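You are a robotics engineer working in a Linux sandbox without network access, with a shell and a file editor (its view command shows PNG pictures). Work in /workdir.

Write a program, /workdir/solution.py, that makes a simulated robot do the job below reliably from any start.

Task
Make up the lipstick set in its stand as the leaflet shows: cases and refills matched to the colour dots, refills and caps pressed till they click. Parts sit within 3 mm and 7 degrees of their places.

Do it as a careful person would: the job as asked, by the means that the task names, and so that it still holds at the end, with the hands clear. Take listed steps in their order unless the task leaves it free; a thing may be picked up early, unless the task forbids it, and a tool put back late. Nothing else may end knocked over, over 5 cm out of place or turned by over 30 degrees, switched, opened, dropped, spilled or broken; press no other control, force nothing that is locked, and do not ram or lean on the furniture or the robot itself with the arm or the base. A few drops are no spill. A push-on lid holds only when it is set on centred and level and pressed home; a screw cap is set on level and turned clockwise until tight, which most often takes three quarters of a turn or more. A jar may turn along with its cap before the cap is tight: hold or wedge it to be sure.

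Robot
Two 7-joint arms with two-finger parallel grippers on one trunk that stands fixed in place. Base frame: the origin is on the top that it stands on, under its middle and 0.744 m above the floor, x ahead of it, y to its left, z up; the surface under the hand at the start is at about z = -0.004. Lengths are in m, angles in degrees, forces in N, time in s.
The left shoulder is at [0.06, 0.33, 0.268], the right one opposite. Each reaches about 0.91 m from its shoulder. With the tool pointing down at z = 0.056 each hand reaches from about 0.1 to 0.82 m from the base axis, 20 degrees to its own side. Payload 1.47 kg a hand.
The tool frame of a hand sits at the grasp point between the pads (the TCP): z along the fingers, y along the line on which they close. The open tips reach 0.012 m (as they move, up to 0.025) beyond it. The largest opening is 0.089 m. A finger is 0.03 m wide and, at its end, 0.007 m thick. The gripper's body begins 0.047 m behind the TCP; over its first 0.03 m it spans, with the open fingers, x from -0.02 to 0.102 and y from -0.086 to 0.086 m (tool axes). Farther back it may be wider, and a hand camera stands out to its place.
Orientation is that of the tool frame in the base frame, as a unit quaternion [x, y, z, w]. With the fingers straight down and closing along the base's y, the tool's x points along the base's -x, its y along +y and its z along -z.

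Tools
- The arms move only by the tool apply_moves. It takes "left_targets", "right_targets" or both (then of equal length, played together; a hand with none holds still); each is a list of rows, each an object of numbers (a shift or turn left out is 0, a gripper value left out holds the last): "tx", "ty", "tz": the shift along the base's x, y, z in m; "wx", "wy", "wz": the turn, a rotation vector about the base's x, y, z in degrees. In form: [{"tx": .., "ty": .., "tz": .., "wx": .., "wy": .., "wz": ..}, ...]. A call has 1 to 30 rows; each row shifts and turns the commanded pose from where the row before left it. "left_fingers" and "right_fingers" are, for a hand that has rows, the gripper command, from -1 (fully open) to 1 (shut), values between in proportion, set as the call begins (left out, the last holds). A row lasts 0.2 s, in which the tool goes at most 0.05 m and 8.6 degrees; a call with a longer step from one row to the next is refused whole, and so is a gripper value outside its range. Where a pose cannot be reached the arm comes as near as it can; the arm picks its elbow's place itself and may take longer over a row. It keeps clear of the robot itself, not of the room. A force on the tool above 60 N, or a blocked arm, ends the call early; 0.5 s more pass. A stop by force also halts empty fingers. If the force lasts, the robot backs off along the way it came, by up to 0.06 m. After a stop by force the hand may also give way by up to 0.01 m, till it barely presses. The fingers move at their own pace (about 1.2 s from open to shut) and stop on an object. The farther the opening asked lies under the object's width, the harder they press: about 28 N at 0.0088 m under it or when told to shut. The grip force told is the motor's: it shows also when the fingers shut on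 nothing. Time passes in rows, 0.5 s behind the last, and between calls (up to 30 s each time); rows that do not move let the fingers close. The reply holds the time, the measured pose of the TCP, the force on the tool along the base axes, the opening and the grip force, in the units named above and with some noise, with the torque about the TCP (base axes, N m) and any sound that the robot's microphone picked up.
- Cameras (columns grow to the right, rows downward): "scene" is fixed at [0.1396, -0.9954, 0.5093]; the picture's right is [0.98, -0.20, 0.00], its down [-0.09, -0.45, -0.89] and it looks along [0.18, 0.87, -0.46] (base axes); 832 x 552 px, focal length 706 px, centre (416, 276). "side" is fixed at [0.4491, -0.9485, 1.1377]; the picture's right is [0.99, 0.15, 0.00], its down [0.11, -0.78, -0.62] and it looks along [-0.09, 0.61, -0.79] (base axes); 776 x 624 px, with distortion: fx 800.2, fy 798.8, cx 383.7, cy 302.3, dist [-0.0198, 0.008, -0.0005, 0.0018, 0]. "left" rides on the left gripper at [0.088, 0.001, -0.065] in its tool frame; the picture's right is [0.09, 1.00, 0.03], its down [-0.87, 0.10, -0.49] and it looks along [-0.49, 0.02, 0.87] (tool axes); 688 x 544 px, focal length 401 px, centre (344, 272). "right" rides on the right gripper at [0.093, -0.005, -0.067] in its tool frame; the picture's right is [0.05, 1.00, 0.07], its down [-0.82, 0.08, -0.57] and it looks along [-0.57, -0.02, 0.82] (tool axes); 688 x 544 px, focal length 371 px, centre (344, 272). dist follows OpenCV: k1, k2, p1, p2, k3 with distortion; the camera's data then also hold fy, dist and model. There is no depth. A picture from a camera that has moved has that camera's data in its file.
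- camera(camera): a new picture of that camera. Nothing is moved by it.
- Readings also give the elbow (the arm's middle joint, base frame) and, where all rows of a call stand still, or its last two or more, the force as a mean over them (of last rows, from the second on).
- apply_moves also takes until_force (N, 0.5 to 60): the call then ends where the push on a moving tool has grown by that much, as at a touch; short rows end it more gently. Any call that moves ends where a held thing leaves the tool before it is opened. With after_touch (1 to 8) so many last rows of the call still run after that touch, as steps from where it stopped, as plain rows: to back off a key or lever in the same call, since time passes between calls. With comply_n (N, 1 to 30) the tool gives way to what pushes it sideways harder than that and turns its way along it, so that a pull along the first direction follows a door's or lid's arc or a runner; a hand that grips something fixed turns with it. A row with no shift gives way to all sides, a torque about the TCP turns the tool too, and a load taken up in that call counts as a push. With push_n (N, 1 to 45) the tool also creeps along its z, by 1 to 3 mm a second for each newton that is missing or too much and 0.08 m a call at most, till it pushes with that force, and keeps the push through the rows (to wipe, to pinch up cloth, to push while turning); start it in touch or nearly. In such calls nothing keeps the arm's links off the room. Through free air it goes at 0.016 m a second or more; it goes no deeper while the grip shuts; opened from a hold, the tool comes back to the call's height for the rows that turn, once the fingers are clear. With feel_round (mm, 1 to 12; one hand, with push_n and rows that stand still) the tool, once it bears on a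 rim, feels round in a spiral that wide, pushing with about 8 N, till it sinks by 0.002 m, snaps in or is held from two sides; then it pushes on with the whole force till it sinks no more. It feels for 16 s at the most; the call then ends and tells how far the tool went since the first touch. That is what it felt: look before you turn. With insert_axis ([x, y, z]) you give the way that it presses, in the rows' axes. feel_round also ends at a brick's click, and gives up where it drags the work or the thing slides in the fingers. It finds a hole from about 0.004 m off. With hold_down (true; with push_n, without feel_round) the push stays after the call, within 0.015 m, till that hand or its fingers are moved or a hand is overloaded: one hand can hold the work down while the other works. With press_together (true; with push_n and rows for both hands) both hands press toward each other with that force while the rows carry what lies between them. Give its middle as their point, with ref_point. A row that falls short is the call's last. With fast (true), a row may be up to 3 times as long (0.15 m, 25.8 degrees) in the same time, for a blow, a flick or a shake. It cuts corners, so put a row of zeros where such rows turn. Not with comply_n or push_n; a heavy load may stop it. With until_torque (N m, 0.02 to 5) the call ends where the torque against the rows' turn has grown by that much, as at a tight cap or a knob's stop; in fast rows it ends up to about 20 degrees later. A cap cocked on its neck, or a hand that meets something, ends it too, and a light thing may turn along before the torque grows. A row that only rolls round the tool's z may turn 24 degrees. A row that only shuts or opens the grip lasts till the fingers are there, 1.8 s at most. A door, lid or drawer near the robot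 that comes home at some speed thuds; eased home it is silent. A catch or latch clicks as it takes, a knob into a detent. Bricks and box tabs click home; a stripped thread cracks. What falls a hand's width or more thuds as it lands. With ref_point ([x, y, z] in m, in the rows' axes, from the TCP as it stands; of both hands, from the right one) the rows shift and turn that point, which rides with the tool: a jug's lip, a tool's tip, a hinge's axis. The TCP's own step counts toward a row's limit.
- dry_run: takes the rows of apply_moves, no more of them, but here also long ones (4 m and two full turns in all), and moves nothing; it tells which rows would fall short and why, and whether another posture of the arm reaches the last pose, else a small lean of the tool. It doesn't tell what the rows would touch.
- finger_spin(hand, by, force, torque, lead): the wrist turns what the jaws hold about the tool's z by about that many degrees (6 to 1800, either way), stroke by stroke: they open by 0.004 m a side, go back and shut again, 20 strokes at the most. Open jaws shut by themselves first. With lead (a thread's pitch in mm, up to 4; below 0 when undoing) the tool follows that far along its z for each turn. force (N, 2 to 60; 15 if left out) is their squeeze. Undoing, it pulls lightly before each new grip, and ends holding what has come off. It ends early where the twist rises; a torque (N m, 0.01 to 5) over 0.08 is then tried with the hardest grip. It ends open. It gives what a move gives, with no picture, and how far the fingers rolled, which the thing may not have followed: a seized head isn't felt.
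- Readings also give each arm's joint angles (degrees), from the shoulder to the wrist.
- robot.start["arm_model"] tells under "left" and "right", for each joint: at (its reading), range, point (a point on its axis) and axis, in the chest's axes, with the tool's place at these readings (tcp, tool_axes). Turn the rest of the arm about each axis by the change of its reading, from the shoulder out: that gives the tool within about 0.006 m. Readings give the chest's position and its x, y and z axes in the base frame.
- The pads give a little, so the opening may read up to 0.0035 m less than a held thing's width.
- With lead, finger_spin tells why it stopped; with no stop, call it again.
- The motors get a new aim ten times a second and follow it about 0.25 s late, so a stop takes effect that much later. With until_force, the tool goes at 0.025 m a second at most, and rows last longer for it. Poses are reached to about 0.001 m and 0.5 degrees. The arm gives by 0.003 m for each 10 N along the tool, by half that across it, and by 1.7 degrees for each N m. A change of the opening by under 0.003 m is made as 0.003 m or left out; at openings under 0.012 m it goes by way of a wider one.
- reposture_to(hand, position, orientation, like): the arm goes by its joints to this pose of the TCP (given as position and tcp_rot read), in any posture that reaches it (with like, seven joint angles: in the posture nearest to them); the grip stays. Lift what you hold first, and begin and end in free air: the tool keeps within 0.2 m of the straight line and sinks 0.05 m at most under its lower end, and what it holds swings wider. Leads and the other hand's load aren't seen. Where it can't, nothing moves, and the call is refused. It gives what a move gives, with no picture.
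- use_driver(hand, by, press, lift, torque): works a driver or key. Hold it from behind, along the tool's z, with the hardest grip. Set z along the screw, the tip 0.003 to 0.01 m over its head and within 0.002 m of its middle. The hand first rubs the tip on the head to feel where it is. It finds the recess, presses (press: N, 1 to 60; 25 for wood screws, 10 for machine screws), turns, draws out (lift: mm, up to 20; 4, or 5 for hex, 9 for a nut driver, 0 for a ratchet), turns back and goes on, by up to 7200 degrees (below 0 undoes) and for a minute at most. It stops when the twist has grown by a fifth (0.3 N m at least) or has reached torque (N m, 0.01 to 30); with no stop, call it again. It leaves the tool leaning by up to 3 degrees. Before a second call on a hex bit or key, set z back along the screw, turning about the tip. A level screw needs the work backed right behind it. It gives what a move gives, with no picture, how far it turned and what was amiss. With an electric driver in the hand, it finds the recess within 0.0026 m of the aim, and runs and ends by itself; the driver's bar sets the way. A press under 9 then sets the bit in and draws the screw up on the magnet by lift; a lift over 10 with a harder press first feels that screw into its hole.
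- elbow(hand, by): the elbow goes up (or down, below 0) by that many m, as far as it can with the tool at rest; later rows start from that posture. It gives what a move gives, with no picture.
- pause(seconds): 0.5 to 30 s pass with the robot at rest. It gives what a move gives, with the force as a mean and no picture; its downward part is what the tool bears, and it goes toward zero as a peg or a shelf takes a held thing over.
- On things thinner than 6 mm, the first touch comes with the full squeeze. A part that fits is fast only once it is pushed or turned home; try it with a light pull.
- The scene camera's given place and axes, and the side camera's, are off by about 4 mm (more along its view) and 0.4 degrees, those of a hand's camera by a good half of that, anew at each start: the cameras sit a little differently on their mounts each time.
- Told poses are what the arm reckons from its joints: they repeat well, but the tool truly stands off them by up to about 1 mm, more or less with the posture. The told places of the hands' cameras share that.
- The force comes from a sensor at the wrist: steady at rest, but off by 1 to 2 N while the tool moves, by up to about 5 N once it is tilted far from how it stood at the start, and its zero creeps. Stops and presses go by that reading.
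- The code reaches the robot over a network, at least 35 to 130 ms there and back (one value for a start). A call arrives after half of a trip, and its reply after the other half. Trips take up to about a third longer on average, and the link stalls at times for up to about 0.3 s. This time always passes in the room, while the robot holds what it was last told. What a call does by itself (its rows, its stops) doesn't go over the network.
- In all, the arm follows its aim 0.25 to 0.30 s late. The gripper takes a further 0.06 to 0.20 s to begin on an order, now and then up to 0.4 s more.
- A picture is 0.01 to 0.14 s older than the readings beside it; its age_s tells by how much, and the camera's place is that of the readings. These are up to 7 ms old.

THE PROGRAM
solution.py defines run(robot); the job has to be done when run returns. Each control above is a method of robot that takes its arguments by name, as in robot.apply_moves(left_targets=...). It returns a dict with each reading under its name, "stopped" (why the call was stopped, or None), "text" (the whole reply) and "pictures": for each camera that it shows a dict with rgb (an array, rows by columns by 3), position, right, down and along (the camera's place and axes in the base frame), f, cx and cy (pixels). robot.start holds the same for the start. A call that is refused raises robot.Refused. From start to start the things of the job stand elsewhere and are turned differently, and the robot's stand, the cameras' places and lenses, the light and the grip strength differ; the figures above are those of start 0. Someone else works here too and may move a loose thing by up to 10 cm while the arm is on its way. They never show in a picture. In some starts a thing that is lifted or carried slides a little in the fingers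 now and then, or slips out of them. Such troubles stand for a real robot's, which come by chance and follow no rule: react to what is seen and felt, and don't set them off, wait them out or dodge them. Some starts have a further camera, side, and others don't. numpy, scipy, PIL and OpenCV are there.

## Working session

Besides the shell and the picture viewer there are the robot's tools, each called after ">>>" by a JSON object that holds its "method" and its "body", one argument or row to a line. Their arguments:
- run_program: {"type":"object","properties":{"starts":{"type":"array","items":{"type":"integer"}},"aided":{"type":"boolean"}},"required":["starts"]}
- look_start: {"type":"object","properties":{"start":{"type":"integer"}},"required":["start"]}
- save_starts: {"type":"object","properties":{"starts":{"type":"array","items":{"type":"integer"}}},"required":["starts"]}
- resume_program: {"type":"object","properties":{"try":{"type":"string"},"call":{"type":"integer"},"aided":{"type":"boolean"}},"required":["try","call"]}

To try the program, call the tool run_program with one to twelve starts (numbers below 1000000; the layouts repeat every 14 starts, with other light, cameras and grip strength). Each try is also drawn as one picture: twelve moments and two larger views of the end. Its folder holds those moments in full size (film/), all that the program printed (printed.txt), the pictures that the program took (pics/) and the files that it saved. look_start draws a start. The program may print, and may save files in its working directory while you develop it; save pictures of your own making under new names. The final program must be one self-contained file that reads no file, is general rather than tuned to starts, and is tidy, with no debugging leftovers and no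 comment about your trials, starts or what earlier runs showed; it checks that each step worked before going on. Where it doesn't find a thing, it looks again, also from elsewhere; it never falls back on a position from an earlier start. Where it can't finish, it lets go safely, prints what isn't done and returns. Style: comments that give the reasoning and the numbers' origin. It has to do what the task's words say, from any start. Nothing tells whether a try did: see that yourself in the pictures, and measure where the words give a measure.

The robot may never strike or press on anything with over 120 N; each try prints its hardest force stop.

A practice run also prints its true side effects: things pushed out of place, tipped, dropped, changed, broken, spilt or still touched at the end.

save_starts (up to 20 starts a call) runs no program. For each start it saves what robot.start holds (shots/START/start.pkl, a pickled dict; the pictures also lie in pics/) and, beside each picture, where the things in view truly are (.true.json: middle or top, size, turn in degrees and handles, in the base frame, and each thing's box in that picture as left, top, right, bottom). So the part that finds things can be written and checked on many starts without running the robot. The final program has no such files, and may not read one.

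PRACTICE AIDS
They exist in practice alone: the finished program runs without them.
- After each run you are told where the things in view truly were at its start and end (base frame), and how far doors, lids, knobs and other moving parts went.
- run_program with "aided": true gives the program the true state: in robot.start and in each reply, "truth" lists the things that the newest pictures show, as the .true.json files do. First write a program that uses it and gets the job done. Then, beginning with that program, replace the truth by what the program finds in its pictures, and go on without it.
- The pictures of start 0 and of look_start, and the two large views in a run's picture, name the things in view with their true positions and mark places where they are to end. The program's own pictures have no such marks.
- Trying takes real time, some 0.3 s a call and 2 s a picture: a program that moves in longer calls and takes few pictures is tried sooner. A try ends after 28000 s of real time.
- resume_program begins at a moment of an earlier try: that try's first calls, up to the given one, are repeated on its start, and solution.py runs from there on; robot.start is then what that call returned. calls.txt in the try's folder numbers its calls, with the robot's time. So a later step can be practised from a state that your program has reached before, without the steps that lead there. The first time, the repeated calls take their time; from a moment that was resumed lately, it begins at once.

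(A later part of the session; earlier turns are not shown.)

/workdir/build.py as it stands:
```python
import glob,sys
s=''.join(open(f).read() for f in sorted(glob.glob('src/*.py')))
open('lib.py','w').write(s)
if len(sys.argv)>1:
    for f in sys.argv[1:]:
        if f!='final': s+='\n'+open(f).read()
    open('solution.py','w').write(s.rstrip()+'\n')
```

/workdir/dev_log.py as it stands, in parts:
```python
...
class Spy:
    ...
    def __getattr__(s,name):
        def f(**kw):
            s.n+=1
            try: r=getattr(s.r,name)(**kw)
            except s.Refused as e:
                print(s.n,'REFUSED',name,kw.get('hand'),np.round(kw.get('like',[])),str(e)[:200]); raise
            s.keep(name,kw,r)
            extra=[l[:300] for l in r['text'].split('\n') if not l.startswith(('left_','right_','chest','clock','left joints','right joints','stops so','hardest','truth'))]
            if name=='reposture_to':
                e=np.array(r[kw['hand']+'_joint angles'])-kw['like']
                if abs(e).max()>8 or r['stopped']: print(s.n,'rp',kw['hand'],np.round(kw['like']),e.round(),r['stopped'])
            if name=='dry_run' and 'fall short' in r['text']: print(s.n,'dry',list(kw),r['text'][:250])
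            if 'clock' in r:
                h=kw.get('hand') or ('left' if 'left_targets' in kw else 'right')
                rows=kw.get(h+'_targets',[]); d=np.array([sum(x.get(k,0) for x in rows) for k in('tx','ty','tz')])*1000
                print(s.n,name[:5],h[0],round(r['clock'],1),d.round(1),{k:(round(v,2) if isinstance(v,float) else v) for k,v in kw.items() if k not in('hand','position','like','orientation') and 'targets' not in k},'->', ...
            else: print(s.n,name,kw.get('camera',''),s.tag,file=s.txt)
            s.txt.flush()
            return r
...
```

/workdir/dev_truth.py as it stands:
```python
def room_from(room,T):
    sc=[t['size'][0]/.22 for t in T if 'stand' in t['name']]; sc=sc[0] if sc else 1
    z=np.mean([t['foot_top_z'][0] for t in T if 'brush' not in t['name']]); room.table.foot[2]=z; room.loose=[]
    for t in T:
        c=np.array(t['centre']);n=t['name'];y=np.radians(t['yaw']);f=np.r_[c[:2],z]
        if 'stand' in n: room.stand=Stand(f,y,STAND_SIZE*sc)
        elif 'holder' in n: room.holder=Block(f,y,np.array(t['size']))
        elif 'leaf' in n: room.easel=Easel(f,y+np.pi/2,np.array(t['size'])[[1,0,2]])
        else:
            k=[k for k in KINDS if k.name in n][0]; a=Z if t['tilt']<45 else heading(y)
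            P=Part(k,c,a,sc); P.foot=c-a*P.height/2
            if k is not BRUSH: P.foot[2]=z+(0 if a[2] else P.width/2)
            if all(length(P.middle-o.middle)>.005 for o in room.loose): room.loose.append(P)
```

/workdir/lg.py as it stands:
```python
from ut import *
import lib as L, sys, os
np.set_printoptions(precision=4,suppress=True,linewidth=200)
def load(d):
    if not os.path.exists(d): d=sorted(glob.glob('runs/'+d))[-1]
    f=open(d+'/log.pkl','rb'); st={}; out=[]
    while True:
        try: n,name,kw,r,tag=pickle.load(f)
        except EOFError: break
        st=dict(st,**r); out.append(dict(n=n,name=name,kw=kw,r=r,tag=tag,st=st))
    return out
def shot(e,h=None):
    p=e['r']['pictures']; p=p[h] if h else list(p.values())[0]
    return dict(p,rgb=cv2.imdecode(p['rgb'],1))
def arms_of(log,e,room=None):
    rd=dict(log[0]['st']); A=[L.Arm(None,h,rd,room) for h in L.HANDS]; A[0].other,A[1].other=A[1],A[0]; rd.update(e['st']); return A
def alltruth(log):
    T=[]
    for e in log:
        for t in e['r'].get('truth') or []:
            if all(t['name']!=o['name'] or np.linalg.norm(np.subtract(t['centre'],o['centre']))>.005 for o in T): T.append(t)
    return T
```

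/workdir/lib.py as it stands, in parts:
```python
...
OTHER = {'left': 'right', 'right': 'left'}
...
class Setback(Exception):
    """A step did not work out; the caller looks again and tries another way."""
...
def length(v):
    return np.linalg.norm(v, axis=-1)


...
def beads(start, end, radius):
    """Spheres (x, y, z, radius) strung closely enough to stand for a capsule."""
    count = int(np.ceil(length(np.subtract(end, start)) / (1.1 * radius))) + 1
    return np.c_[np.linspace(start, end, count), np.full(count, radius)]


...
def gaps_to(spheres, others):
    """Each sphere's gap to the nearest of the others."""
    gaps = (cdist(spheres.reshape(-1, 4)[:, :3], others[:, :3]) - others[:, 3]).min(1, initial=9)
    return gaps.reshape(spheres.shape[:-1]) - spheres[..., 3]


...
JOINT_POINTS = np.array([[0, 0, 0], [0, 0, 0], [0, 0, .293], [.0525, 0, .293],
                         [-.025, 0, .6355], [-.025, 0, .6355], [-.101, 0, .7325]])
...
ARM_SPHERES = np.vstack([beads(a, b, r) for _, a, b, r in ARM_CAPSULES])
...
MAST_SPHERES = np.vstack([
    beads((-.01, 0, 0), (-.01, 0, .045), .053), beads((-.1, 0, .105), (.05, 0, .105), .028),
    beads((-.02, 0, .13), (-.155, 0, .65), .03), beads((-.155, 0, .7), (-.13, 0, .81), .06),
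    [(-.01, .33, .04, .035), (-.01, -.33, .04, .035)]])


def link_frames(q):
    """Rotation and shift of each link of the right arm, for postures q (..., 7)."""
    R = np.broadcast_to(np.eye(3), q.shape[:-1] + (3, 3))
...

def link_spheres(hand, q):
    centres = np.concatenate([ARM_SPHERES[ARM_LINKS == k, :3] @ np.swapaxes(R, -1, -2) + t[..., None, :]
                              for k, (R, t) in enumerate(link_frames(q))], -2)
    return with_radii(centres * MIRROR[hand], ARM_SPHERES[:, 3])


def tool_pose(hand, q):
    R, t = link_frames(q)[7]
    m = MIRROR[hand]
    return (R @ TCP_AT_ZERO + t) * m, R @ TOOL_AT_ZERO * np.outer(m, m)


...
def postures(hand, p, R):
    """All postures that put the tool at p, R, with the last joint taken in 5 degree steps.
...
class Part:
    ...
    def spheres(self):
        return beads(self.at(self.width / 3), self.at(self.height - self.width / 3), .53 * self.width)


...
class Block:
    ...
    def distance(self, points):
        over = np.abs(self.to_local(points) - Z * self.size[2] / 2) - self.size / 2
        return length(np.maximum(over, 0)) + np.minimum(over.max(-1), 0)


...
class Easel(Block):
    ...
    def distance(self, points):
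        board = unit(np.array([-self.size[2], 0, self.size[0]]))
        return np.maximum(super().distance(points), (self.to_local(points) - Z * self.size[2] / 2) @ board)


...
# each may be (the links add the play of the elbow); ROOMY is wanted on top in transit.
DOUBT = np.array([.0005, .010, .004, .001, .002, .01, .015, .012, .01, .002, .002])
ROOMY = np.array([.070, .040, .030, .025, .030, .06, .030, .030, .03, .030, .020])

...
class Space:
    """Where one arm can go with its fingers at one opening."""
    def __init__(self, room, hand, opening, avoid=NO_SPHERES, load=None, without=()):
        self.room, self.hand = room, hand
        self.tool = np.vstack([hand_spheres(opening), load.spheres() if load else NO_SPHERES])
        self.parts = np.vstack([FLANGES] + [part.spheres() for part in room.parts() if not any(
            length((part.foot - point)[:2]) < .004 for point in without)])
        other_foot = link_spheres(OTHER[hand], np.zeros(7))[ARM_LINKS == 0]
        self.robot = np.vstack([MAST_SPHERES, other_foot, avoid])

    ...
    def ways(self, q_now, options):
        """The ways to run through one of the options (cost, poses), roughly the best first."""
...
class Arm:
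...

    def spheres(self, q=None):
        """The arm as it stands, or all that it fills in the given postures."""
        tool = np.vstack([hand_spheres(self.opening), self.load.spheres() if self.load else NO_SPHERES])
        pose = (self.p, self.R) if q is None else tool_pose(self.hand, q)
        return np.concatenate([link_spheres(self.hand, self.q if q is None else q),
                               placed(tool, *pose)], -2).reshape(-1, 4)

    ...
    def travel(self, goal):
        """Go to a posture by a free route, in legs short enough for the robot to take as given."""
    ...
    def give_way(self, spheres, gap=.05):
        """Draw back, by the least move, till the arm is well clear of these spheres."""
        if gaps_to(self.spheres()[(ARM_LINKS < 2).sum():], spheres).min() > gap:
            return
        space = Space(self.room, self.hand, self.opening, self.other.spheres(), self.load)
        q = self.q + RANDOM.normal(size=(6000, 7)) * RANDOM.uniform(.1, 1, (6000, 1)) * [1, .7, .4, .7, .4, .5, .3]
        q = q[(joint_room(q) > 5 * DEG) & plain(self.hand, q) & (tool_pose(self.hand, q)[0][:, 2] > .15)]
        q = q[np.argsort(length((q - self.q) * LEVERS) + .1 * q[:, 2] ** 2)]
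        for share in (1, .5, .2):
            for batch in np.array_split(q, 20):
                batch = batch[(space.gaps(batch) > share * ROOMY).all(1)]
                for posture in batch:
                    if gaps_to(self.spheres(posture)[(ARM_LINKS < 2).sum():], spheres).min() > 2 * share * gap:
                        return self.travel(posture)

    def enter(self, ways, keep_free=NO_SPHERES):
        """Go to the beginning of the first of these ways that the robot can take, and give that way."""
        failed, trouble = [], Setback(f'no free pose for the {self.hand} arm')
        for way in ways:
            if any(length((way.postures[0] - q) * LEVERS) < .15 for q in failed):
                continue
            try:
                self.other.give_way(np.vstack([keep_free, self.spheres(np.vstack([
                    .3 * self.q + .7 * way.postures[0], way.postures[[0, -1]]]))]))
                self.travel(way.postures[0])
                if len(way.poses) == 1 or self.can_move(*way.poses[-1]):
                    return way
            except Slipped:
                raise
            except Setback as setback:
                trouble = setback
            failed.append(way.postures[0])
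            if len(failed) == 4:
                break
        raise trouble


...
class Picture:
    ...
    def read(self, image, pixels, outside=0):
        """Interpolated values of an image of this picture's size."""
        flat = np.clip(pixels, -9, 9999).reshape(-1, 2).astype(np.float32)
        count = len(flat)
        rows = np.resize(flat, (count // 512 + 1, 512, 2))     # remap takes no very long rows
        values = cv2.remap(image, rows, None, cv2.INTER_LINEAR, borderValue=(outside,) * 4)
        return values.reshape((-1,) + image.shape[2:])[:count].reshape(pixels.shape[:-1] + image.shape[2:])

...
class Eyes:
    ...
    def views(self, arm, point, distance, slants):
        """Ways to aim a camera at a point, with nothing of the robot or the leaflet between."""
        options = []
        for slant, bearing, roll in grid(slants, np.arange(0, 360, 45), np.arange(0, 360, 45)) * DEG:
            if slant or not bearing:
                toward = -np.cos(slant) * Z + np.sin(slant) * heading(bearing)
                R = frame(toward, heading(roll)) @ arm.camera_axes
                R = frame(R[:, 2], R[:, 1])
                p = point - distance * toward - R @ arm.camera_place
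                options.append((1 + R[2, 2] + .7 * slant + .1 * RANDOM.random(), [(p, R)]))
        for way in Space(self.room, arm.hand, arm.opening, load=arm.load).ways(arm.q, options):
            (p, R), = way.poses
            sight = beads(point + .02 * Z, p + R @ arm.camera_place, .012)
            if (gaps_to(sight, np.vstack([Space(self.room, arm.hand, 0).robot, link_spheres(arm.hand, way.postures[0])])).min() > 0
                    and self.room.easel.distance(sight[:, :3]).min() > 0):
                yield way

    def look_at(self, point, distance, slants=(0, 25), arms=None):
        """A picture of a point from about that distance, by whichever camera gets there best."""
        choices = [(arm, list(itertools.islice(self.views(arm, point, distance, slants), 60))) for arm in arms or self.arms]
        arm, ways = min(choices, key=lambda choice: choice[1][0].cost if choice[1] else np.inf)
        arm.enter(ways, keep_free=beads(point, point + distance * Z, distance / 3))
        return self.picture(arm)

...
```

```bash
cd /workdir && python - <<'E'
def sub(f,*pairs):
    s=open(f).read()
    for a,b in zip(pairs[::2],pairs[1::2]):
        assert s.count(a)==1,(f,a,s.count(a)); s=s.replace(a,b)
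    open(f,'w').write(s)
import inspect
open('ed.py','w').write('''def sub(f,*pairs):
    import glob
    f=(glob.glob('src/'+f+'*') or [f])[0]; s=open(f).read()
    for a,b in zip(pairs[::2],pairs[1::2]):
        if isinstance(a,tuple):
            assert s.count(a[0])==1,(f,a[0],s.count(a[0]))
            i=s.index(a[0]); j=s.index(a[1],i+1) if a[1] else len(s); s=s[:i]+b+s[j:]
        else:
            assert s.count(a)==1,(f,a,s.count(a)); s=s.replace(a,b)
    open(f,'w').write(s)
''')
from ed import sub
sub('a_','beads((-.01, 0, 0), (-.01, 0, .045), .053)','beads((0, 0, 0), (0, 0, .04), .054)',
'''    [(-.01, .33, .04, .035), (-.01, -.33, .04, .035)]])
''','''    [(-.01, .33, .04, .035), (-.01, -.33, .04, .035)]])
# dry_run tells that the robot keeps 16 mm from its links, and out of a zone at their feet.
LINK_GUARD = .016
FOOT_GUARDS = np.vstack([beads((.081, y, .055), (.072, y, .1), .066) for y in (.33, -.33)])
''',
'def link_spheres(hand, q):','def link_spheres(hand, q, guard=0.):','MIRROR[hand], ARM_SPHERES[:, 3])','MIRROR[hand], ARM_SPHERES[:, 3] + guard)')
sub('c_','.01, .002, .002])','.01, .002, LINK_GUARD])','link_spheres(OTHER[hand], np.zeros(7))','link_spheres(OTHER[hand], np.zeros(7), LINK_GUARD)','[MAST_SPHERES, other_foot, avoid]','[MAST_SPHERES, FOOT_GUARDS, other_foot, avoid]','.030, .020])','.030, .012])')
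sub('d_','def spheres(self, q=None):','def spheres(self, q=None, guard=LINK_GUARD):','self.q if q is None else q),','self.q if q is None else q, guard),',
'gap=.05','gap=.025',
'''                self.travel(way.postures[0])
''','''                if gaps_to(self.spheres(way.postures, guard=0), self.other.spheres()).min() < 0:
                    raise Setback(f'the {self.other.hand} arm cannot make room')
                self.travel(way.postures[0])
''','> 2 * share * gap:','> share * (3 * gap + LINK_GUARD) - LINK_GUARD:','for share in (1, .5, .2):\n            for batch','for share in (1, .5, .1):\n            for batch')
sub('g_',('        for way in Space(self.room, arm.hand, arm.opening, load=arm.load)','    def look_at'),'''        space = Space(self.room, arm.hand, arm.opening, load=arm.load)
        for way in space.ways(arm.q, options):
            (p, R), = way.poses
            sight = beads(point + .02 * Z, p + R @ arm.camera_place, .012)
            robot = np.vstack([space.robot, link_spheres(arm.hand, way.postures[0], LINK_GUARD)])
            if (gaps_to(sight, robot).min() > -LINK_GUARD and gaps_to(sight, MAST_SPHERES).min() > 0
                    and self.room.easel.distance(sight[:, :3]).min() > 0):
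                yield way

''')
E
python build.py dev_log.py dev_truth.py dev_collect.py; sed -i 's/abs(e).max()>8 or/abs(e).max()>20 or/' dev_log.py; python build.py dev_log.py dev_truth.py dev_collect.py
```

```text
(no output)
```

>>> {"method": "run_program", "body": {
  "starts": [1,2,4,6,7,8,10,11,12,13],
  "aided": true
}}

```text
start 1: the program ran to its end; ended at 141 s after 93 calls; force stops 0; side effects: none; picture: runs/017_start1/film.png
truly, at the start (base frame, m): lipstick case middle [0.362, 0.32, 0.011], turned 85.0 degrees; lipstick case middle [0.481, 0.532, 0.011], turned -65.0 degrees; lipstick case middle [0.35, 0.518, 0.011], turned 48.0 degrees; lipstick case middle [0.581, 0.405, 0.011], turned 74.0 degrees; lip brush middle [0.149, -0.156, 0.04], turned -34.0 degrees; lipstick refill middle [0.296, 0.007, -0.002], turned 101.0 degrees; clear lipstick cap middle [0.35, 0.011, 0.002], turned -32.0 degrees; lipstick refill middle [0.127, -0.218, -0.002], turned -140.0 degrees; clear lipstick cap middle [0.434, 0.388, 0.002], turned 145.0 degrees; lipstick refill middle [0.177, 0.118, -0.002], turned 88.0 degrees; clear lipstick cap middle [0.503, 0.361, 0.002], turned -90.0 degrees; lipstick refill middle [0.314, -0.191, -0.002], turned 68.0 degrees; clear lipstick cap middle [0.307, 0.433, 0.002], turned 25.0 degrees; lipstick stand middle [0.299, 0.166, 0.003], turned -114.0 degrees; lipstick leaflet middle [0.65, 0.112, 0.119], turned -107.0 degrees; refill holder middle [0.183, -0.082, -0.001], turned -115.0 degrees
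truly, at the end (base frame, m): lipstick case middle [0.362, 0.32, 0.011], turned 85.0 degrees; lipstick case middle [0.481, 0.532, 0.011], turned -65.0 degrees; lipstick case middle [0.35, 0.518, 0.011], turned 48.0 degrees; lipstick case middle [0.581, 0.405, 0.011], turned 74.0 degrees; lip brush middle [0.149, -0.156, 0.04], turned -34.0 degrees; lipstick refill middle [0.296, 0.007, -0.002], turned 101.0 degrees; clear lipstick cap middle [0.35, 0.011, 0.002], turned -32.0 degrees; lipstick refill middle [0.127, -0.218, -0.002], turned -140.0 degrees; clear lipstick cap middle [0.434, 0.388, 0.002], turned 145.0 degrees; lipstick refill middle [0.177, 0.118, -0.002], turned 88.0 degrees; clear lipstick cap middle [0.503, 0.361, 0.002], turned -90.0 degrees; lipstick refill middle [0.314, -0.191, -0.002], turned 68.0 degrees; clear lipstick cap middle [0.307, 0.433, 0.002], turned 25.0 degrees; lipstick stand middle [0.299, 0.166, 0.003], turned -114.0 degrees
survey 6 13 30.3 6.190556709
FAIL refill [ 0.127  -0.218  -0.0028] no free pose for the left arm
end 141.0 17.441414698 93

start 2: the program ran to its end; ended at 204 s after 109 calls; force stops 0; side effects: none; picture: runs/017_start2/film.png
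truly, at the start (base frame, m): lipstick case middle [0.437, 0.531, 0.015], turned 90.0 degrees; lipstick case middle [0.134, 0.205, 0.015], turned 147.0 degrees; lipstick case middle [0.322, 0.298, 0.015], turned -109.0 degrees; lipstick case middle [0.352, 0.262, 0.015], turned 16.0 degrees; lip brush middle [0.205, -0.205, 0.045], turned 175.0 degrees; lipstick refill middle [0.171, -0.113, 0.001], turned 121.0 degrees; clear lipstick cap middle [0.497, 0.295, 0.006], turned 112.0 degrees; lipstick refill middle [0.387, -0.068, 0.001], turned 153.0 degrees; clear lipstick cap middle [0.382, 0.227, 0.006], turned -163.0 degrees; lipstick refill middle [0.065, -0.092, 0.001], turned -77.0 degrees; clear lipstick cap middle [0.438, 0.304, 0.006], turned -90.0 degrees; lipstick refill middle [0.132, -0.042, 0.001], turned 35.0 degrees; clear lipstick cap middle [0.559, 0.38, 0.006], turned -6.0 degrees; lipstick leaflet middle [0.606, 0.041, 0.118], turned -110.0 degrees; lipstick stand middle [0.294, 0.128, 0.007], turned -57.0 degrees; refill holder middle [0.227, -0.125, 0.003], turned -105.0 degrees
truly, at the end (base frame, m): lipstick case middle [0.437, 0.531, 0.015], turned 90.0 degrees; lipstick case middle [0.134, 0.205, 0.015], turned 147.0 degrees; lipstick case middle [0.322, 0.298, 0.015], turned -109.0 degrees; lipstick case middle [0.352, 0.262, 0.015], turned 16.0 degrees; lip brush middle [0.205, -0.205, 0.045], turned 175.0 degrees; lipstick refill middle [0.171, -0.113, 0.001], turned 121.0 degrees; clear lipstick cap middle [0.497, 0.295, 0.006], turned 112.0 degrees; lipstick refill middle [0.387, -0.068, 0.001], turned 153.0 degrees; clear lipstick cap middle [0.382, 0.227, 0.006], turned -163.0 degrees; lipstick refill middle [0.065, -0.092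, 0.001], turned -77.0 degrees; clear lipstick cap middle [0.438, 0.304, 0.006], turned -90.0 degrees; lipstick refill middle [0.132, -0.042, 0.001], turned 35.0 degrees; clear lipstick cap middle [0.559, 0.38, 0.006], turned -6.0 degrees; lipstick leaflet middle [0.606, 0.041, 0.118], turned -110.0 degrees; lipstick stand middle [0.294, 0.128, 0.007], turned -57.0 degrees
survey 6 13 55.4 27.795766342
81 rp left [ -46.  -66.   11.  133.  -29.   97. -149.] [ 37.   4.  -8.  -3. -14.  18.  22.] None
end 203.3 51.303966062 109

start 4: the program ran to its end; ended at 172 s after 89 calls; force stops 0; side effects: none; picture: runs/017_start4/film.png
truly, at the start (base frame, m): lipstick case middle [0.447, 0.133, 0.016], turned 103.0 degrees; lipstick case middle [0.285, 0.323, 0.016], turned -52.0 degrees; lipstick case middle [0.313, 0.222, 0.016], turned -108.0 degrees; lipstick case middle [0.484, 0.037, 0.016], turned 109.0 degrees; lip brush middle [0.216, -0.434, 0.046], turned 111.0 degrees; lipstick refill middle [0.14, -0.125, 0.002], turned -51.0 degrees; clear lipstick cap middle [0.417, 0.036, 0.006], turned 43.0 degrees; lipstick refill middle [0.141, -0.25, 0.002], turned 50.0 degrees; clear lipstick cap middle [0.06, 0.217, 0.006], turned -19.0 degrees; lipstick refill middle [0.44, -0.311, 0.002], turned 136.0 degrees; clear lipstick cap middle [0.4, -0.032, 0.006], turned -60.0 degrees; lipstick refill middle [0.174, -0.292, 0.002], turned -31.0 degrees; clear lipstick cap middle [0.267, 0.164, 0.006], turned 175.0 degrees; lipstick leaflet middle [0.637, -0.166, 0.128], turned -96.0 degrees; lipstick stand middle [0.317, -0.091, 0.008], turned -80.0 degrees; refill holder middle [0.259, -0.363, 0.003], turned -121.0 degrees
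truly, at the end (base frame, m): lipstick case middle [0.447, 0.133, 0.016], turned 103.0 degrees; lipstick case middle [0.285, 0.323, 0.016], turned -52.0 degrees; lipstick case middle [0.313, 0.222, 0.016], turned -108.0 degrees; lipstick case middle [0.484, 0.037, 0.016], turned 109.0 degrees; lip brush middle [0.216, -0.434, 0.046], turned 111.0 degrees; lipstick refill middle [0.14, -0.125, 0.002], turned -51.0 degrees; clear lipstick cap middle [0.417, 0.036, 0.006], turned 43.0 degrees; lipstick refill middle [0.141, -0.25, 0.002], turned 50.0 degrees; clear lipstick cap middle [0.06, 0.217, 0.006], turned -19.0 degrees; lipstick refill middle [0.44, -0.311, 0.002], turned 136.0 degrees; clear lipstick cap middle [0.4, -0.032, 0.006], turned -60.0 degrees; lipstick refill middle [0.174, -0.292, 0.002], turned -31.0 degrees; clear lipstick cap middle [0.267, 0.164, 0.006], turned 175.0 degrees; lipstick stand middle [0.317, -0.091, 0.008], turned -80.0 degrees
8 rp left [162. -65. -34. 127.   6.  89. 105.] [-29.  15.   8.  -1.  18.   7. -21.] None
24 REFUSED reposture_to left [ 86. -36.  20. 144.  -9. 123. -69.] it found no way there; nothing moved
survey 6 13 85.0 36.86461472
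FAIL brush [ 0.216 -0.434  0.046] no free route for the left arm
FAIL refill [ 0.141  -0.25    0.0023] no free pose for the left arm
FAIL cap [0.06   0.217  0.0068] no free pose for the left arm
FAIL refill [ 0.174  -0.292   0.0023] no free pose for the left arm
end 171.6 53.276020329000005 89

start 6: the program ran to its end; ended at 193 s after 104 calls; force stops 0; side effects: none; picture: runs/017_start6/film.png
truly, at the start (base frame, m): lipstick case middle [0.388, 0.137, 0.02], turned -46.0 degrees; lipstick case middle [0.291, 0.216, 0.02], turned -19.0 degrees; lipstick case middle [0.358, 0.084, 0.02], turned 154.0 degrees; lipstick case middle [0.244, 0.067, 0.02], turned 153.0 degrees; lip brush middle [0.403, -0.514, 0.051], turned 25.0 degrees; lipstick refill middle [0.13, -0.136, 0.006], turned 11.0 degrees; clear lipstick cap middle [0.206, 0.159, 0.01], turned -90.0 degrees; lipstick refill middle [0.356, -0.291, 0.006], turned -117.0 degrees; clear lipstick cap middle [0.091, -0.018, 0.01], turned 10.0 degrees; lipstick refill middle [0.413, -0.252, 0.006], turned -49.0 degrees; clear lipstick cap middle [0.156, -0.051, 0.01], turned 62.0 degrees; lipstick refill middle [0.3, -0.477, 0.006], turned 142.0 degrees; lipstick stand middle [0.306, -0.087, 0.012], turned -117.0 degrees; lipstick leaflet middle [0.632, -0.081, 0.125], turned -88.0 degrees; refill holder middle [0.408, -0.429, 0.007], turned -94.0 degrees
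truly, at the end (base frame, m): lipstick case middle [0.388, 0.137, 0.02], turned -46.0 degrees; lipstick case middle [0.291, 0.216, 0.02], turned -19.0 degrees; lipstick case middle [0.358, 0.084, 0.02], turned 154.0 degrees; lipstick case middle [0.244, 0.067, 0.02], turned 153.0 degrees; lip brush middle [0.403, -0.514, 0.051], turned 25.0 degrees; lipstick refill middle [0.13, -0.136, 0.006], turned 11.0 degrees; clear lipstick cap middle [0.206, 0.159, 0.01], turned -90.0 degrees; lipstick refill middle [0.356, -0.291, 0.006], turned -117.0 degrees; clear lipstick cap middle [0.091, -0.018, 0.01], turned 10.0 degrees; lipstick refill middle [0.413, -0.252, 0.006], turned -49.0 degrees; clear lipstick cap middle [0.156, -0.051, 0.01], turned 62.0 degrees; lipstick refill middle [0.3, -0.477, 0.006], turned 142.0 degrees; clear lipstick cap middle [0.022, 0.103, 0.01], turned -173.0 degrees; lipstick stand middle [0.306, -0.087, 0.012], turned -117.0 degrees; lipstick leaflet middle [0.632, -0.081, 0.125], turned -88.0 degrees
survey 6 13 76.4 81.184142131
FAIL cap [ 0.091  -0.018   0.0101] no free pose for the left arm
end 192.5 91.96006240300001 104

start 7: the program ran to its end; ended at 206 s after 94 calls; force stops 0; side effects: none; picture: runs/017_start7/film.png
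truly, at the start (base frame, m): lipstick case middle [0.164, 0.028, 0.017], turned -121.0 degrees; lipstick case middle [0.292, 0.152, 0.017], turned -141.0 degrees; lipstick case middle [0.104, 0.168, 0.017], turned -174.0 degrees; lipstick case middle [0.124, -0.112, 0.017], turned -36.0 degrees; lip brush middle [0.296, -0.494, 0.047], turned -170.0 degrees; lipstick refill middle [0.126, -0.26, 0.003], turned -144.0 degrees; clear lipstick cap middle [0.338, -0.02, 0.007], turned -122.0 degrees; lipstick refill middle [0.175, -0.279, 0.003], turned 66.0 degrees; clear lipstick cap middle [0.339, 0.076, 0.007], turned -173.0 degrees; lipstick refill middle [0.471, -0.398, 0.003], turned 163.0 degrees; clear lipstick cap middle [0.061, 0.102, 0.007], turned -106.0 degrees; lipstick refill middle [0.377, -0.33, 0.003], turned 144.0 degrees; clear lipstick cap middle [0.259, 0.095, 0.007], turned 119.0 degrees; refill holder middle [0.304, -0.411, 0.004], turned -95.0 degrees; lipstick leaflet middle [0.518, -0.107, 0.121], turned -106.0 degrees; lipstick stand middle [0.285, -0.167, 0.009], turned -76.0 degrees
truly, at the end (base frame, m): lipstick case middle [0.164, 0.028, 0.017], turned -121.0 degrees; lipstick case middle [0.292, 0.152, 0.017], turned -141.0 degrees; lipstick case middle [0.104, 0.168, 0.017], turned -174.0 degrees; lipstick case middle [0.124, -0.112, 0.017], turned -36.0 degrees; lip brush middle [0.296, -0.494, 0.047], turned -170.0 degrees; lipstick refill middle [0.126, -0.26, 0.003], turned -144.0 degrees; clear lipstick cap middle [0.338, -0.02, 0.007], turned -122.0 degrees; lipstick refill middle [0.175, -0.279, 0.003], turned 66.0 degrees; clear lipstick cap middle [0.339, 0.076, 0.007], turned -173.0 degrees; lipstick refill middle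 [0.471, -0.398, 0.003], turned 163.0 degrees; clear lipstick cap middle [0.061, 0.102, 0.007], turned -106.0 degrees; lipstick refill middle [0.377, -0.33, 0.003], turned 144.0 degrees; clear lipstick cap middle [0.259, 0.095, 0.007], turned 119.0 degrees; lipstick stand middle [0.285, -0.167, 0.009], turned -76.0 degrees; lipstick leaflet middle [0.518, -0.107, 0.121], turned -106.0 degrees
survey 6 13 89.2 57.704569546
21 rp right [  42.  -62.   -8.  138.   31.   67. -115.] [ -46.   31.   17.  -23. -155. -153.  150.] None
59 rp right [110. -81.  55. 123.  15.  60. -88.] [ 30.  38.  -1.  -2. -50.   8.  39.] None
FAIL refill [ 0.126  -0.26    0.0033] no free pose for the left arm
FAIL refill [ 0.175  -0.279   0.0033] no free pose for the left arm
FAIL refill [ 0.377  -0.33    0.0033] no free pose for the left arm
end 205.9 75.073610257 94

start 8: the program ran to its end; ended at 123 s after 89 calls; force stops 0; side effects: none; picture: runs/017_start8/film.png
truly, at the start (base frame, m): lipstick case middle [0.404, 0.213, 0.017], turned -66.0 degrees; lipstick case middle [0.082, 0.181, 0.017], turned 46.0 degrees; lipstick case middle [0.328, 0.069, 0.017], turned 150.0 degrees; lipstick case middle [0.256, 0.064, 0.017], turned 89.0 degrees; lip brush middle [0.089, -0.517, 0.049], turned -119.0 degrees; lipstick refill middle [0.293, -0.308, 0.003], turned 2.0 degrees; clear lipstick cap middle [0.412, 0.125, 0.008], turned 172.0 degrees; lipstick refill middle [0.389, -0.391, 0.003], turned -55.0 degrees; clear lipstick cap middle [0.383, -0.014, 0.008], turned -168.0 degrees; lipstick refill middle [0.316, -0.373, 0.003], turned -113.0 degrees; clear lipstick cap middle [0.235, 0.016, 0.008], turned 154.0 degrees; lipstick refill middle [0.212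, -0.519, 0.003], turned 54.0 degrees; clear lipstick cap middle [0.153, 0.111, 0.008], turned 68.0 degrees; lipstick leaflet middle [0.531, -0.226, 0.123], turned -84.0 degrees; lipstick stand middle [0.218, -0.169, 0.01], turned -129.0 degrees
truly, at the end (base frame, m): lipstick case middle [0.404, 0.213, 0.017], turned -66.0 degrees; lipstick case middle [0.082, 0.181, 0.017], turned 46.0 degrees; lipstick case middle [0.328, 0.069, 0.017], turned 150.0 degrees; lipstick case middle [0.256, 0.064, 0.017], turned 89.0 degrees; lip brush middle [0.089, -0.517, 0.049], turned -119.0 degrees; lipstick refill middle [0.293, -0.308, 0.003], turned 2.0 degrees; clear lipstick cap middle [0.412, 0.125, 0.008], turned 172.0 degrees; lipstick refill middle [0.389, -0.391, 0.003], turned -55.0 degrees; clear lipstick cap middle [0.383, -0.014, 0.008], turned -168.0 degrees; lipstick refill middle [0.316, -0.373, 0.003], turned -113.0 degrees; clear lipstick cap middle [0.235, 0.016, 0.008], turned 154.0 degrees; lipstick refill middle [0.212, -0.519, 0.003], turned 54.0 degrees; clear lipstick cap middle [0.153, 0.111, 0.008], turned 68.0 degrees; lipstick stand middle [0.218, -0.169, 0.01], turned -129.0 degrees; lipstick leaflet middle [0.531, -0.226, 0.123], turned -84.0 degrees
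survey 6 13 23.6 4.286137402
end 123.1 14.56862386 89

start 10: the program ran to its end; ended at 156 s after 90 calls; force stops 0; side effects: none; picture: runs/017_start10/film.png
truly, at the start (base frame, m): lipstick case middle [0.143, 0.009, 0.014], turned -179.0 degrees; lipstick case middle [0.222, 0.009, 0.014], turned 38.0 degrees; lipstick case middle [0.337, 0.243, 0.014], turned 125.0 degrees; lipstick case middle [0.189, -0.035, 0.014], turned -5.0 degrees; lip brush middle [0.234, -0.536, 0.046], turned 33.0 degrees; lipstick refill middle [0.115, -0.187, 0.0], turned -41.0 degrees; clear lipstick cap middle [0.092, 0.195, 0.005], turned 3.0 degrees; clear lipstick cap middle [0.267, 0.193, 0.005], turned 99.0 degrees; lipstick refill middle [0.43, -0.018, 0.0], turned -114.0 degrees; clear lipstick cap middle [0.33, 0.032, 0.005], turned 107.0 degrees; clear lipstick cap middle [0.21, 0.068, 0.005], turned 28.0 degrees; lipstick leaflet middle [0.588, -0.204, 0.121], turned -101.0 degrees; lipstick stand middle [0.31, -0.193, 0.007], turned -110.0 degrees; refill holder middle [0.268, -0.457, 0.002], turned -113.0 degrees
truly, at the end (base frame, m): lipstick case middle [0.143, 0.009, 0.014], turned -179.0 degrees; lipstick case middle [0.222, 0.009, 0.014], turned 38.0 degrees; lipstick case middle [0.337, 0.243, 0.014], turned 125.0 degrees; lipstick case middle [0.189, -0.035, 0.014], turned -5.0 degrees; lip brush middle [0.234, -0.536, 0.046], turned 33.0 degrees; lipstick refill middle [0.115, -0.187, 0.0], turned -41.0 degrees; clear lipstick cap middle [0.092, 0.195, 0.005], turned 3.0 degrees; lipstick refill middle [0.116, -0.258, 0.0], turned 96.0 degrees; clear lipstick cap middle [0.267, 0.193, 0.005], turned 99.0 degrees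; lipstick refill middle [0.43, -0.018, 0.0], turned -114.0 degrees; clear lipstick cap middle [0.33, 0.032, 0.005], turned 107.0 degrees; lipstick refill middle [0.185, -0.32, 0.0], turned 140.0 degrees; clear lipstick cap middle [0.21, 0.068, 0.005], turned 28.0 degrees; refill holder middle [0.268, -0.457, 0.002], turned -113.0 degrees; lipstick stand middle [0.31, -0.193, 0.007], turned -110.0 degrees; lipstick leaflet middle [0.588, -0.204, 0.121], turned -101.0 degrees
survey 6 13 63.5 52.256426149
FAIL cap [0.092  0.195  0.0052] no free pose for the left arm
63 REFUSED reposture_to left [ 53.   7.  81. 168. -43.  86.  69.] it found no way there; nothing moved
FAIL refill [ 0.116  -0.258   0.0006] no free pose for the left arm
end 156.2 67.966261588 90

start 11: the program ran to its end; ended at 132 s after 87 calls; force stops 0; side effects: none; picture: runs/017_start11/film.png
truly, at the start (base frame, m): lipstick case middle [0.39, 0.202, 0.017], turned -164.0 degrees; lipstick case middle [0.455, 0.497, 0.017], turned -166.0 degrees; lipstick case middle [0.298, 0.31, 0.017], turned -149.0 degrees; lipstick case middle [0.349, 0.366, 0.017], turned 150.0 degrees; lip brush middle [0.129, -0.224, 0.048], turned 122.0 degrees; lipstick refill middle [0.215, -0.104, 0.003], turned -150.0 degrees; clear lipstick cap middle [0.521, 0.317, 0.008], turned 67.0 degrees; lipstick refill middle [0.377, -0.3, 0.003], turned -157.0 degrees; clear lipstick cap middle [0.309, 0.488, 0.008], turned 27.0 degrees; lipstick refill middle [0.275, -0.151, 0.003], turned -101.0 degrees; lipstick refill middle [0.243, -0.243, 0.003], turned 38.0 degrees; clear lipstick cap middle [0.343, 0.294, 0.008], turned -145.0 degrees; lipstick leaflet middle [0.593, 0.02, 0.124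], turned -95.0 degrees; lipstick stand middle [0.249, 0.052, 0.009], turned -127.0 degrees
truly, at the end (base frame, m): lipstick case middle [0.39, 0.202, 0.017], turned -164.0 degrees; lipstick case middle [0.455, 0.497, 0.017], turned -166.0 degrees; lipstick case middle [0.298, 0.31, 0.017], turned -149.0 degrees; lipstick case middle [0.349, 0.366, 0.017], turned 150.0 degrees; lip brush middle [0.129, -0.224, 0.048], turned 122.0 degrees; lipstick refill middle [0.215, -0.104, 0.003], turned -150.0 degrees; clear lipstick cap middle [0.521, 0.317, 0.008], turned 67.0 degrees; lipstick refill middle [0.377, -0.3, 0.003], turned -157.0 degrees; clear lipstick cap middle [0.309, 0.488, 0.008], turned 27.0 degrees; lipstick refill middle [0.275, -0.151, 0.003], turned -101.0 degrees; lipstick refill middle [0.243, -0.243, 0.003], turned 38.0 degrees; clear lipstick cap middle [0.343, 0.294, 0.008], turned -145.0 degrees; refill holder middle [0.105, -0.142, 0.005], turned -73.0 degrees; lipstick stand middle [0.249, 0.052, 0.009], turned -127.0 degrees
survey 6 13 19.7 6.063850701000001
FAIL cap [0.343 0.294 0.008] the left arm cannot make room
FAIL cap [0.069 0.44  0.008] no free pose for the left arm
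end 131.5 23.342206484 87

start 12: the program ran to its end; ended at 186 s after 113 calls; force stops 0; side effects: none; picture: runs/017_start12/film.png
truly, at the start (base frame, m): lipstick case middle [0.083, 0.136, 0.013], turned 26.0 degrees; lipstick case middle [0.143, 0.203, 0.013], turned 105.0 degrees; lipstick case middle [0.415, 0.202, 0.013], turned -117.0 degrees; lipstick case middle [0.31, 0.149, 0.013], turned 5.0 degrees; lip brush middle [0.32, -0.387, 0.045], turned 38.0 degrees; lipstick refill middle [0.1, -0.18, -0.001], turned 119.0 degrees; clear lipstick cap middle [0.339, -0.235, 0.003], turned -94.0 degrees; lipstick refill middle [0.18, -0.192, -0.001], turned -52.0 degrees; clear lipstick cap middle [0.263, 0.317, 0.003], turned 25.0 degrees; lipstick refill middle [0.164, -0.249, -0.001], turned 174.0 degrees; clear lipstick cap middle [0.212, 0.151, 0.003], turned 26.0 degrees; lipstick refill middle [0.428, -0.266, -0.001], turned 175.0 degrees; clear lipstick cap middle [0.26, 0.205, 0.003], turned 170.0 degrees; lipstick leaflet middle [0.602, -0.058, 0.119], turned -88.0 degrees; lipstick stand middle [0.333, -0.047, 0.005], turned -112.0 degrees; refill holder middle [0.287, -0.306, 0.0], turned -68.0 degrees
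truly, at the end (base frame, m): lipstick case middle [0.083, 0.136, 0.013], turned 26.0 degrees; lipstick case middle [0.143, 0.203, 0.013], turned 105.0 degrees; lipstick case middle [0.415, 0.202, 0.013], turned -117.0 degrees; lipstick case middle [0.31, 0.149, 0.013], turned 5.0 degrees; lip brush middle [0.32, -0.387, 0.045], turned 38.0 degrees; lipstick refill middle [0.1, -0.18, -0.001], turned 119.0 degrees; clear lipstick cap middle [0.339, -0.235, 0.003], turned -94.0 degrees; lipstick refill middle [0.18, -0.192, -0.001], turned -52.0 degrees; clear lipstick cap middle [0.263, 0.317, 0.003], turned 25.0 degrees; lipstick refill middle [0.164, -0.249, -0.001], turned 174.0 degrees; clear lipstick cap middle [0.212, 0.151, 0.003], turned 26.0 degrees; lipstick refill middle [0.428, -0.266, -0.001], turned 175.0 degrees; clear lipstick cap middle [0.26, 0.205, 0.003], turned 170.0 degrees; lipstick stand middle [0.333, -0.047, 0.005], turned -112.0 degrees; lipstick leaflet middle [0.602, -0.058, 0.119], turned -88.0 degrees
survey 6 13 23.8 4.427028109999999
85 rp left [135. -68. -60. 105.   6.  85.  89.] [-12.  20.  -7.  -1.  19.   6. -17.] None
93 rp left [164. -73. -27. 122. -21. 102. 117.] [-24.  11.   2.   1.  14.  -6. -19.] None
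96 rp right [153. -81. -18. 158.  50.  77.  70.] [-171.  126.  168.  -17. -177. -148. -202.] None
end 185.8 31.875326866 113

start 13: the program ran to its end; ended at 207 s after 117 calls; force stops 0; side effects: none; picture: runs/017_start13/film.png
truly, at the start (base frame, m): lipstick case middle [0.105, 0.004, 0.017], turned 90.0 degrees; lipstick case middle [0.227, -0.215, 0.017], turned -128.0 degrees; lipstick case middle [0.472, 0.217, 0.017], turned -126.0 degrees; lipstick case middle [0.065, 0.048, 0.017], turned -153.0 degrees; lip brush middle [0.363, -0.415, 0.048], turned 145.0 degrees; lipstick refill middle [0.468, -0.323, 0.002], turned -123.0 degrees; clear lipstick cap middle [0.213, 0.127, 0.007], turned 125.0 degrees; lipstick refill middle [0.297, -0.301, 0.002], turned 174.0 degrees; clear lipstick cap middle [0.408, 0.247, 0.007], turned -136.0 degrees; lipstick refill middle [0.154, -0.481, 0.002], turned 116.0 degrees; clear lipstick cap middle [0.419, 0.152, 0.007], turned 75.0 degrees; lipstick refill middle [0.192, -0.284, 0.002], turned 133.0 degrees; clear lipstick cap middle [0.277, 0.303, 0.007], turned 63.0 degrees; lipstick leaflet middle [0.544, -0.061, 0.119], turned -90.0 degrees; refill holder middle [0.376, -0.33, 0.004], turned -99.0 degrees; lipstick stand middle [0.306, -0.114, 0.009], turned -89.0 degrees
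truly, at the end (base frame, m): lipstick case middle [0.105, 0.004, 0.017], turned 90.0 degrees; lipstick case middle [0.227, -0.215, 0.017], turned -128.0 degrees; lipstick case middle [0.472, 0.217, 0.017], turned -126.0 degrees; lipstick case middle [0.065, 0.048, 0.017], turned -153.0 degrees; lip brush middle [0.363, -0.415, 0.048], turned 145.0 degrees; lipstick refill middle [0.468, -0.323, 0.002], turned -123.0 degrees; clear lipstick cap middle [0.213, 0.127, 0.007], turned 125.0 degrees; lipstick refill middle [0.297, -0.301, 0.002], turned 174.0 degrees; clear lipstick cap middle [0.408, 0.247, 0.007], turned -136.0 degrees; lipstick refill middle [0.154, -0.481, 0.002], turned 116.0 degrees; clear lipstick cap middle [0.419, 0.152, 0.007], turned 75.0 degrees; lipstick refill middle [0.192, -0.284, 0.002], turned 133.0 degrees; clear lipstick cap middle [0.277, 0.303, 0.007], turned 63.0 degrees; lipstick stand middle [0.306, -0.114, 0.009], turned -89.0 degrees; lipstick leaflet middle [0.544, -0.061, 0.119], turned -90.0 degrees
survey 6 13 60.7 62.756083345
26 rp right [ 57. -98.  39. 100.  54.  79. -11.] [ 29.  36.  25.   4. -54. -21.  33.] None
27 rp right [ 97. -91.  34. 146.  -4.  79.  -5.] [ 21.  14.  -3.  -1. -17.   5.  20.] None
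end 206.6 78.526856919 117
```

```bash
cd /workdir && cat > t_jump.py <<'E'
from lg import *
rows=[]
for d in sum([glob.glob('runs/%s_*'%a) for a in sys.argv[1:]],[]):
    log=load(d)
    for e0,e in zip(log,log[1:]):
        if e['name']=='reposture_to':
            h=e['kw']['hand'];q=np.radians(e['kw']['like']);qa=np.radians(e['st'][h+'_joint angles']);q0=np.radians(e0['st'][h+'_joint angles'])
            rows.append((L.length(L.link_spheres(h,q)-L.link_spheres(h,qa)).max()*1000,h,q,qa,q0))
rows.sort(key=lambda r:-r[0]); print(len(rows),np.percentile([r[0] for r in rows],[50,90,97,99]).round())
def el(q):
    R,t=L.link_frames(q)[3]; return R@L.JOINT_POINTS[3]+t
def show(r): print('%4.0f'%r[0],r[1][0],np.degrees(r[2]).round(),'el',el(r[2]).round(2),'got',el(r[3]).round(2),'from',el(r[4]).round(2),'tcp',L.tool_pose('right',r[2])[0].round(2))
for r in rows[:16]: show(r)
if len(sys.argv)>2:
  print()
  for r in sorted([r for r in rows if r[0]<20],key=lambda r:r[2][1])[:14]: show(r)
E
python t_jump.py 014 015 017
```

```text
696 [  4.  12.  25. 141.]
 248 r [  67.  -72.    9.  114.  -20.   66. -138.] el [-0.05 -0.57  0.41] got [-0.11 -0.36  0.51] from [-0.02 -0.41  0.55] tcp [ 0.11 -0.18  0.72]
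 224 r [110. -81.  55. 123.  15.  60. -88.] el [ 0.12 -0.61  0.34] got [ 0.17 -0.48  0.5 ] from [ 0.19 -0.6   0.32] tcp [-0.34 -0.36  0.47]
 223 r [  42.  -62.   -8.  138.   31.   67. -115.] el [-0.11 -0.49  0.45] got [-0.04 -0.31  0.55] from [-0.01 -0.34  0.56] tcp [ 0.24 -0.1   0.49]
 222 r [153. -81. -18. 158.  50.  77.  70.] el [ 0.32 -0.44  0.36] got [ 0.24 -0.36  0.51] from [ 0.06 -0.35  0.56] tcp [-0.17 -0.34  0.45]
 212 r [ 57. -98.  39. 100.  54.  79. -11.] el [-0.13 -0.56  0.27] got [-0.   -0.57  0.43] from [-0.23 -0.31  0.33] tcp [-0.43 -0.25  0.52]
 186 r [ 69. -61.   4. 100.  12.  36. -54.] el [-0.03 -0.55  0.45] got [ 0.15 -0.53  0.47] from [ 0.02 -0.48  0.53] tcp [ 0.05 -0.18  0.9 ]
 164 l [ -46.  -66.   11.  133.  -29.   97. -149.] el [-0.1  -0.15  0.43] got [-0.17 -0.29  0.45] from [ 0.01 -0.3   0.56] tcp [ 0.13 -0.51  0.47]
 140 l [162. -65. -34. 127.   6.  89. 105.] el [ 0.3  -0.38  0.43] got [ 0.21 -0.46  0.49] from [ 0.31 -0.35  0.43] tcp [-0.08 -0.13  0.46]
 131 r [ 97. -91.  34. 146.  -4.  79.  -5.] el [ 0.07 -0.63  0.31] got [ 0.16 -0.59  0.38] from [-0.   -0.57  0.43] tcp [-0.05 -0.17  0.44]
 120 l [164. -73. -27. 122. -21. 102. 117.] el [ 0.32 -0.38  0.4 ] got [ 0.26 -0.47  0.44] from [ 0.17 -0.39  0.54] tcp [ 0.03 -0.11  0.45]
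 105 l [135. -68. -60. 105.   6.  85.  89.] el [ 0.28 -0.48  0.4 ] got [ 0.21 -0.47  0.48] from [ 0.14 -0.48  0.51] tcp [ 0.27 -0.02  0.5 ]
 102 l [ 27. -71. -35. 149.  97.  -9. -33.] el [-0.16 -0.48  0.4 ] got [-0.17 -0.39  0.45] from [ 0.01 -0.4   0.55] tcp [ 0.42 -0.51  0.47]
  80 r [ 95. -55.  41. 120. -20.  94. -42.] el [ 0.05 -0.55  0.47] got [ 0.1  -0.51  0.51] from [ 0.17 -0.48  0.5 ] tcp [-0.1  -0.13  0.49]
  68 r [ 77. -73. -44.  91. -28.  65. -22.] el [ 0.04 -0.6   0.39] got [-0.   -0.57  0.43] from [ 0.18 -0.58  0.37] tcp [ 0.49 -0.51  0.65]
  46 l [164. -63. -34. 128.  20. 128.  -5.] el [ 0.3  -0.37  0.44] got [ 0.27 -0.4   0.46] from [ 0.23 -0.35  0.51] tcp [ 0.   -0.29  0.44]
  31 l [ 122.  -76.  -44.  103.  129.  -52. -132.] el [ 0.24 -0.54  0.38] got [ 0.22 -0.55  0.4 ] from [ 0.04 -0.59  0.41] tcp [ 0.48 -0.15  0.49]

   3 r [ -6. -87.  76.  54.  55.  64.  33.] el [-0.23 -0.25  0.29] got [-0.23 -0.25  0.29] from [-0.22 -0.36  0.35] tcp [-0.46  0.24  0.26]
   2 r [-33. -84.  85.  56.  42.  76.  40.] el [-0.16 -0.13  0.3 ] got [-0.16 -0.13  0.3 ] from [-0.23 -0.25  0.29] tcp [-0.09  0.36  0.21]
   7 r [  6. -82.  68.  55.  48.  72.  49.] el [-0.23 -0.31  0.33] got [-0.23 -0.31  0.34] from [-0.16 -0.13  0.3 ] tcp [-0.5   0.13  0.39]
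   2 r [ 12. -81.  45.  63.  38.  63.  17.] el [-0.23 -0.36  0.35] got [-0.22 -0.36  0.35] from [-0.18 -0.46  0.39] tcp [-0.44  0.04  0.64]
  16 r [  69.  -81.  -44.  158.  -51.   91. -125.] el [-0.01 -0.61  0.35] got [-0.02 -0.6   0.36] from [-0.18 -0.44  0.4 ] tcp [ 0.32 -0.31  0.21]
   3 l [   1.  -79.  -55.  139.  -26.  119. -115.] el [-0.22 -0.38  0.35] got [-0.22 -0.38  0.35] from [-0.09 -0.53  0.43] tcp [ 0.08 -0.5   0.25]
  14 r [126. -78.  88. 120.  30.  58. -94.] el [ 0.18 -0.59  0.33] got [ 0.19 -0.6   0.32] from [ 0.08 -0.5   0.51] tcp [-0.35 -0.6   0.19]
   7 l [ 55. -78.  22. 139.  -1.  57. -77.] el [-0.12 -0.54  0.38] got [-0.11 -0.55  0.38] from [ 0.05 -0.58  0.44] tcp [ 0.09 -0.06  0.54]
   4 r [ 30. -75.  13.  73.  23.  62.  -0.] el [-0.18 -0.46  0.39] got [-0.18 -0.46  0.39] from [-0.1  -0.53  0.42] tcp [-0.22 -0.26  0.89]
   5 r [ 57. -73. -76. 110. -42.  79. -55.] el [-0.05 -0.59  0.36] got [-0.05 -0.59  0.36] from [ 0.01 -0.56  0.45] tcp [ 0.43 -0.64  0.25]
   9 r [106. -73. -82. 100. -51.  68. -34.] el [ 0.19 -0.58  0.36] got [ 0.18 -0.58  0.37] from [ 0.08 -0.58  0.42] tcp [ 0.65 -0.34  0.24]
   4 r [ 109.  -71.   20.  133.   -4.  119. -110.] el [ 0.13 -0.58  0.41] got [ 0.13 -0.58  0.41] from [ 0.04 -0.39  0.56] tcp [ 0.   -0.27  0.4 ]
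  13 r [  17.  -70.  -63.  159.  -58.   81. -123.] el [-0.18 -0.45  0.39] got [-0.18 -0.44  0.4 ] from [-0.15 -0.52  0.35] tcp [ 0.23 -0.54  0.13]
   7 r [ 83. -70. -79.  98. -47.  80. -45.] el [ 0.08 -0.61  0.38] got [ 0.08 -0.6   0.38] from [ 0.06 -0.55  0.47] tcp [ 0.56 -0.55  0.25]
```

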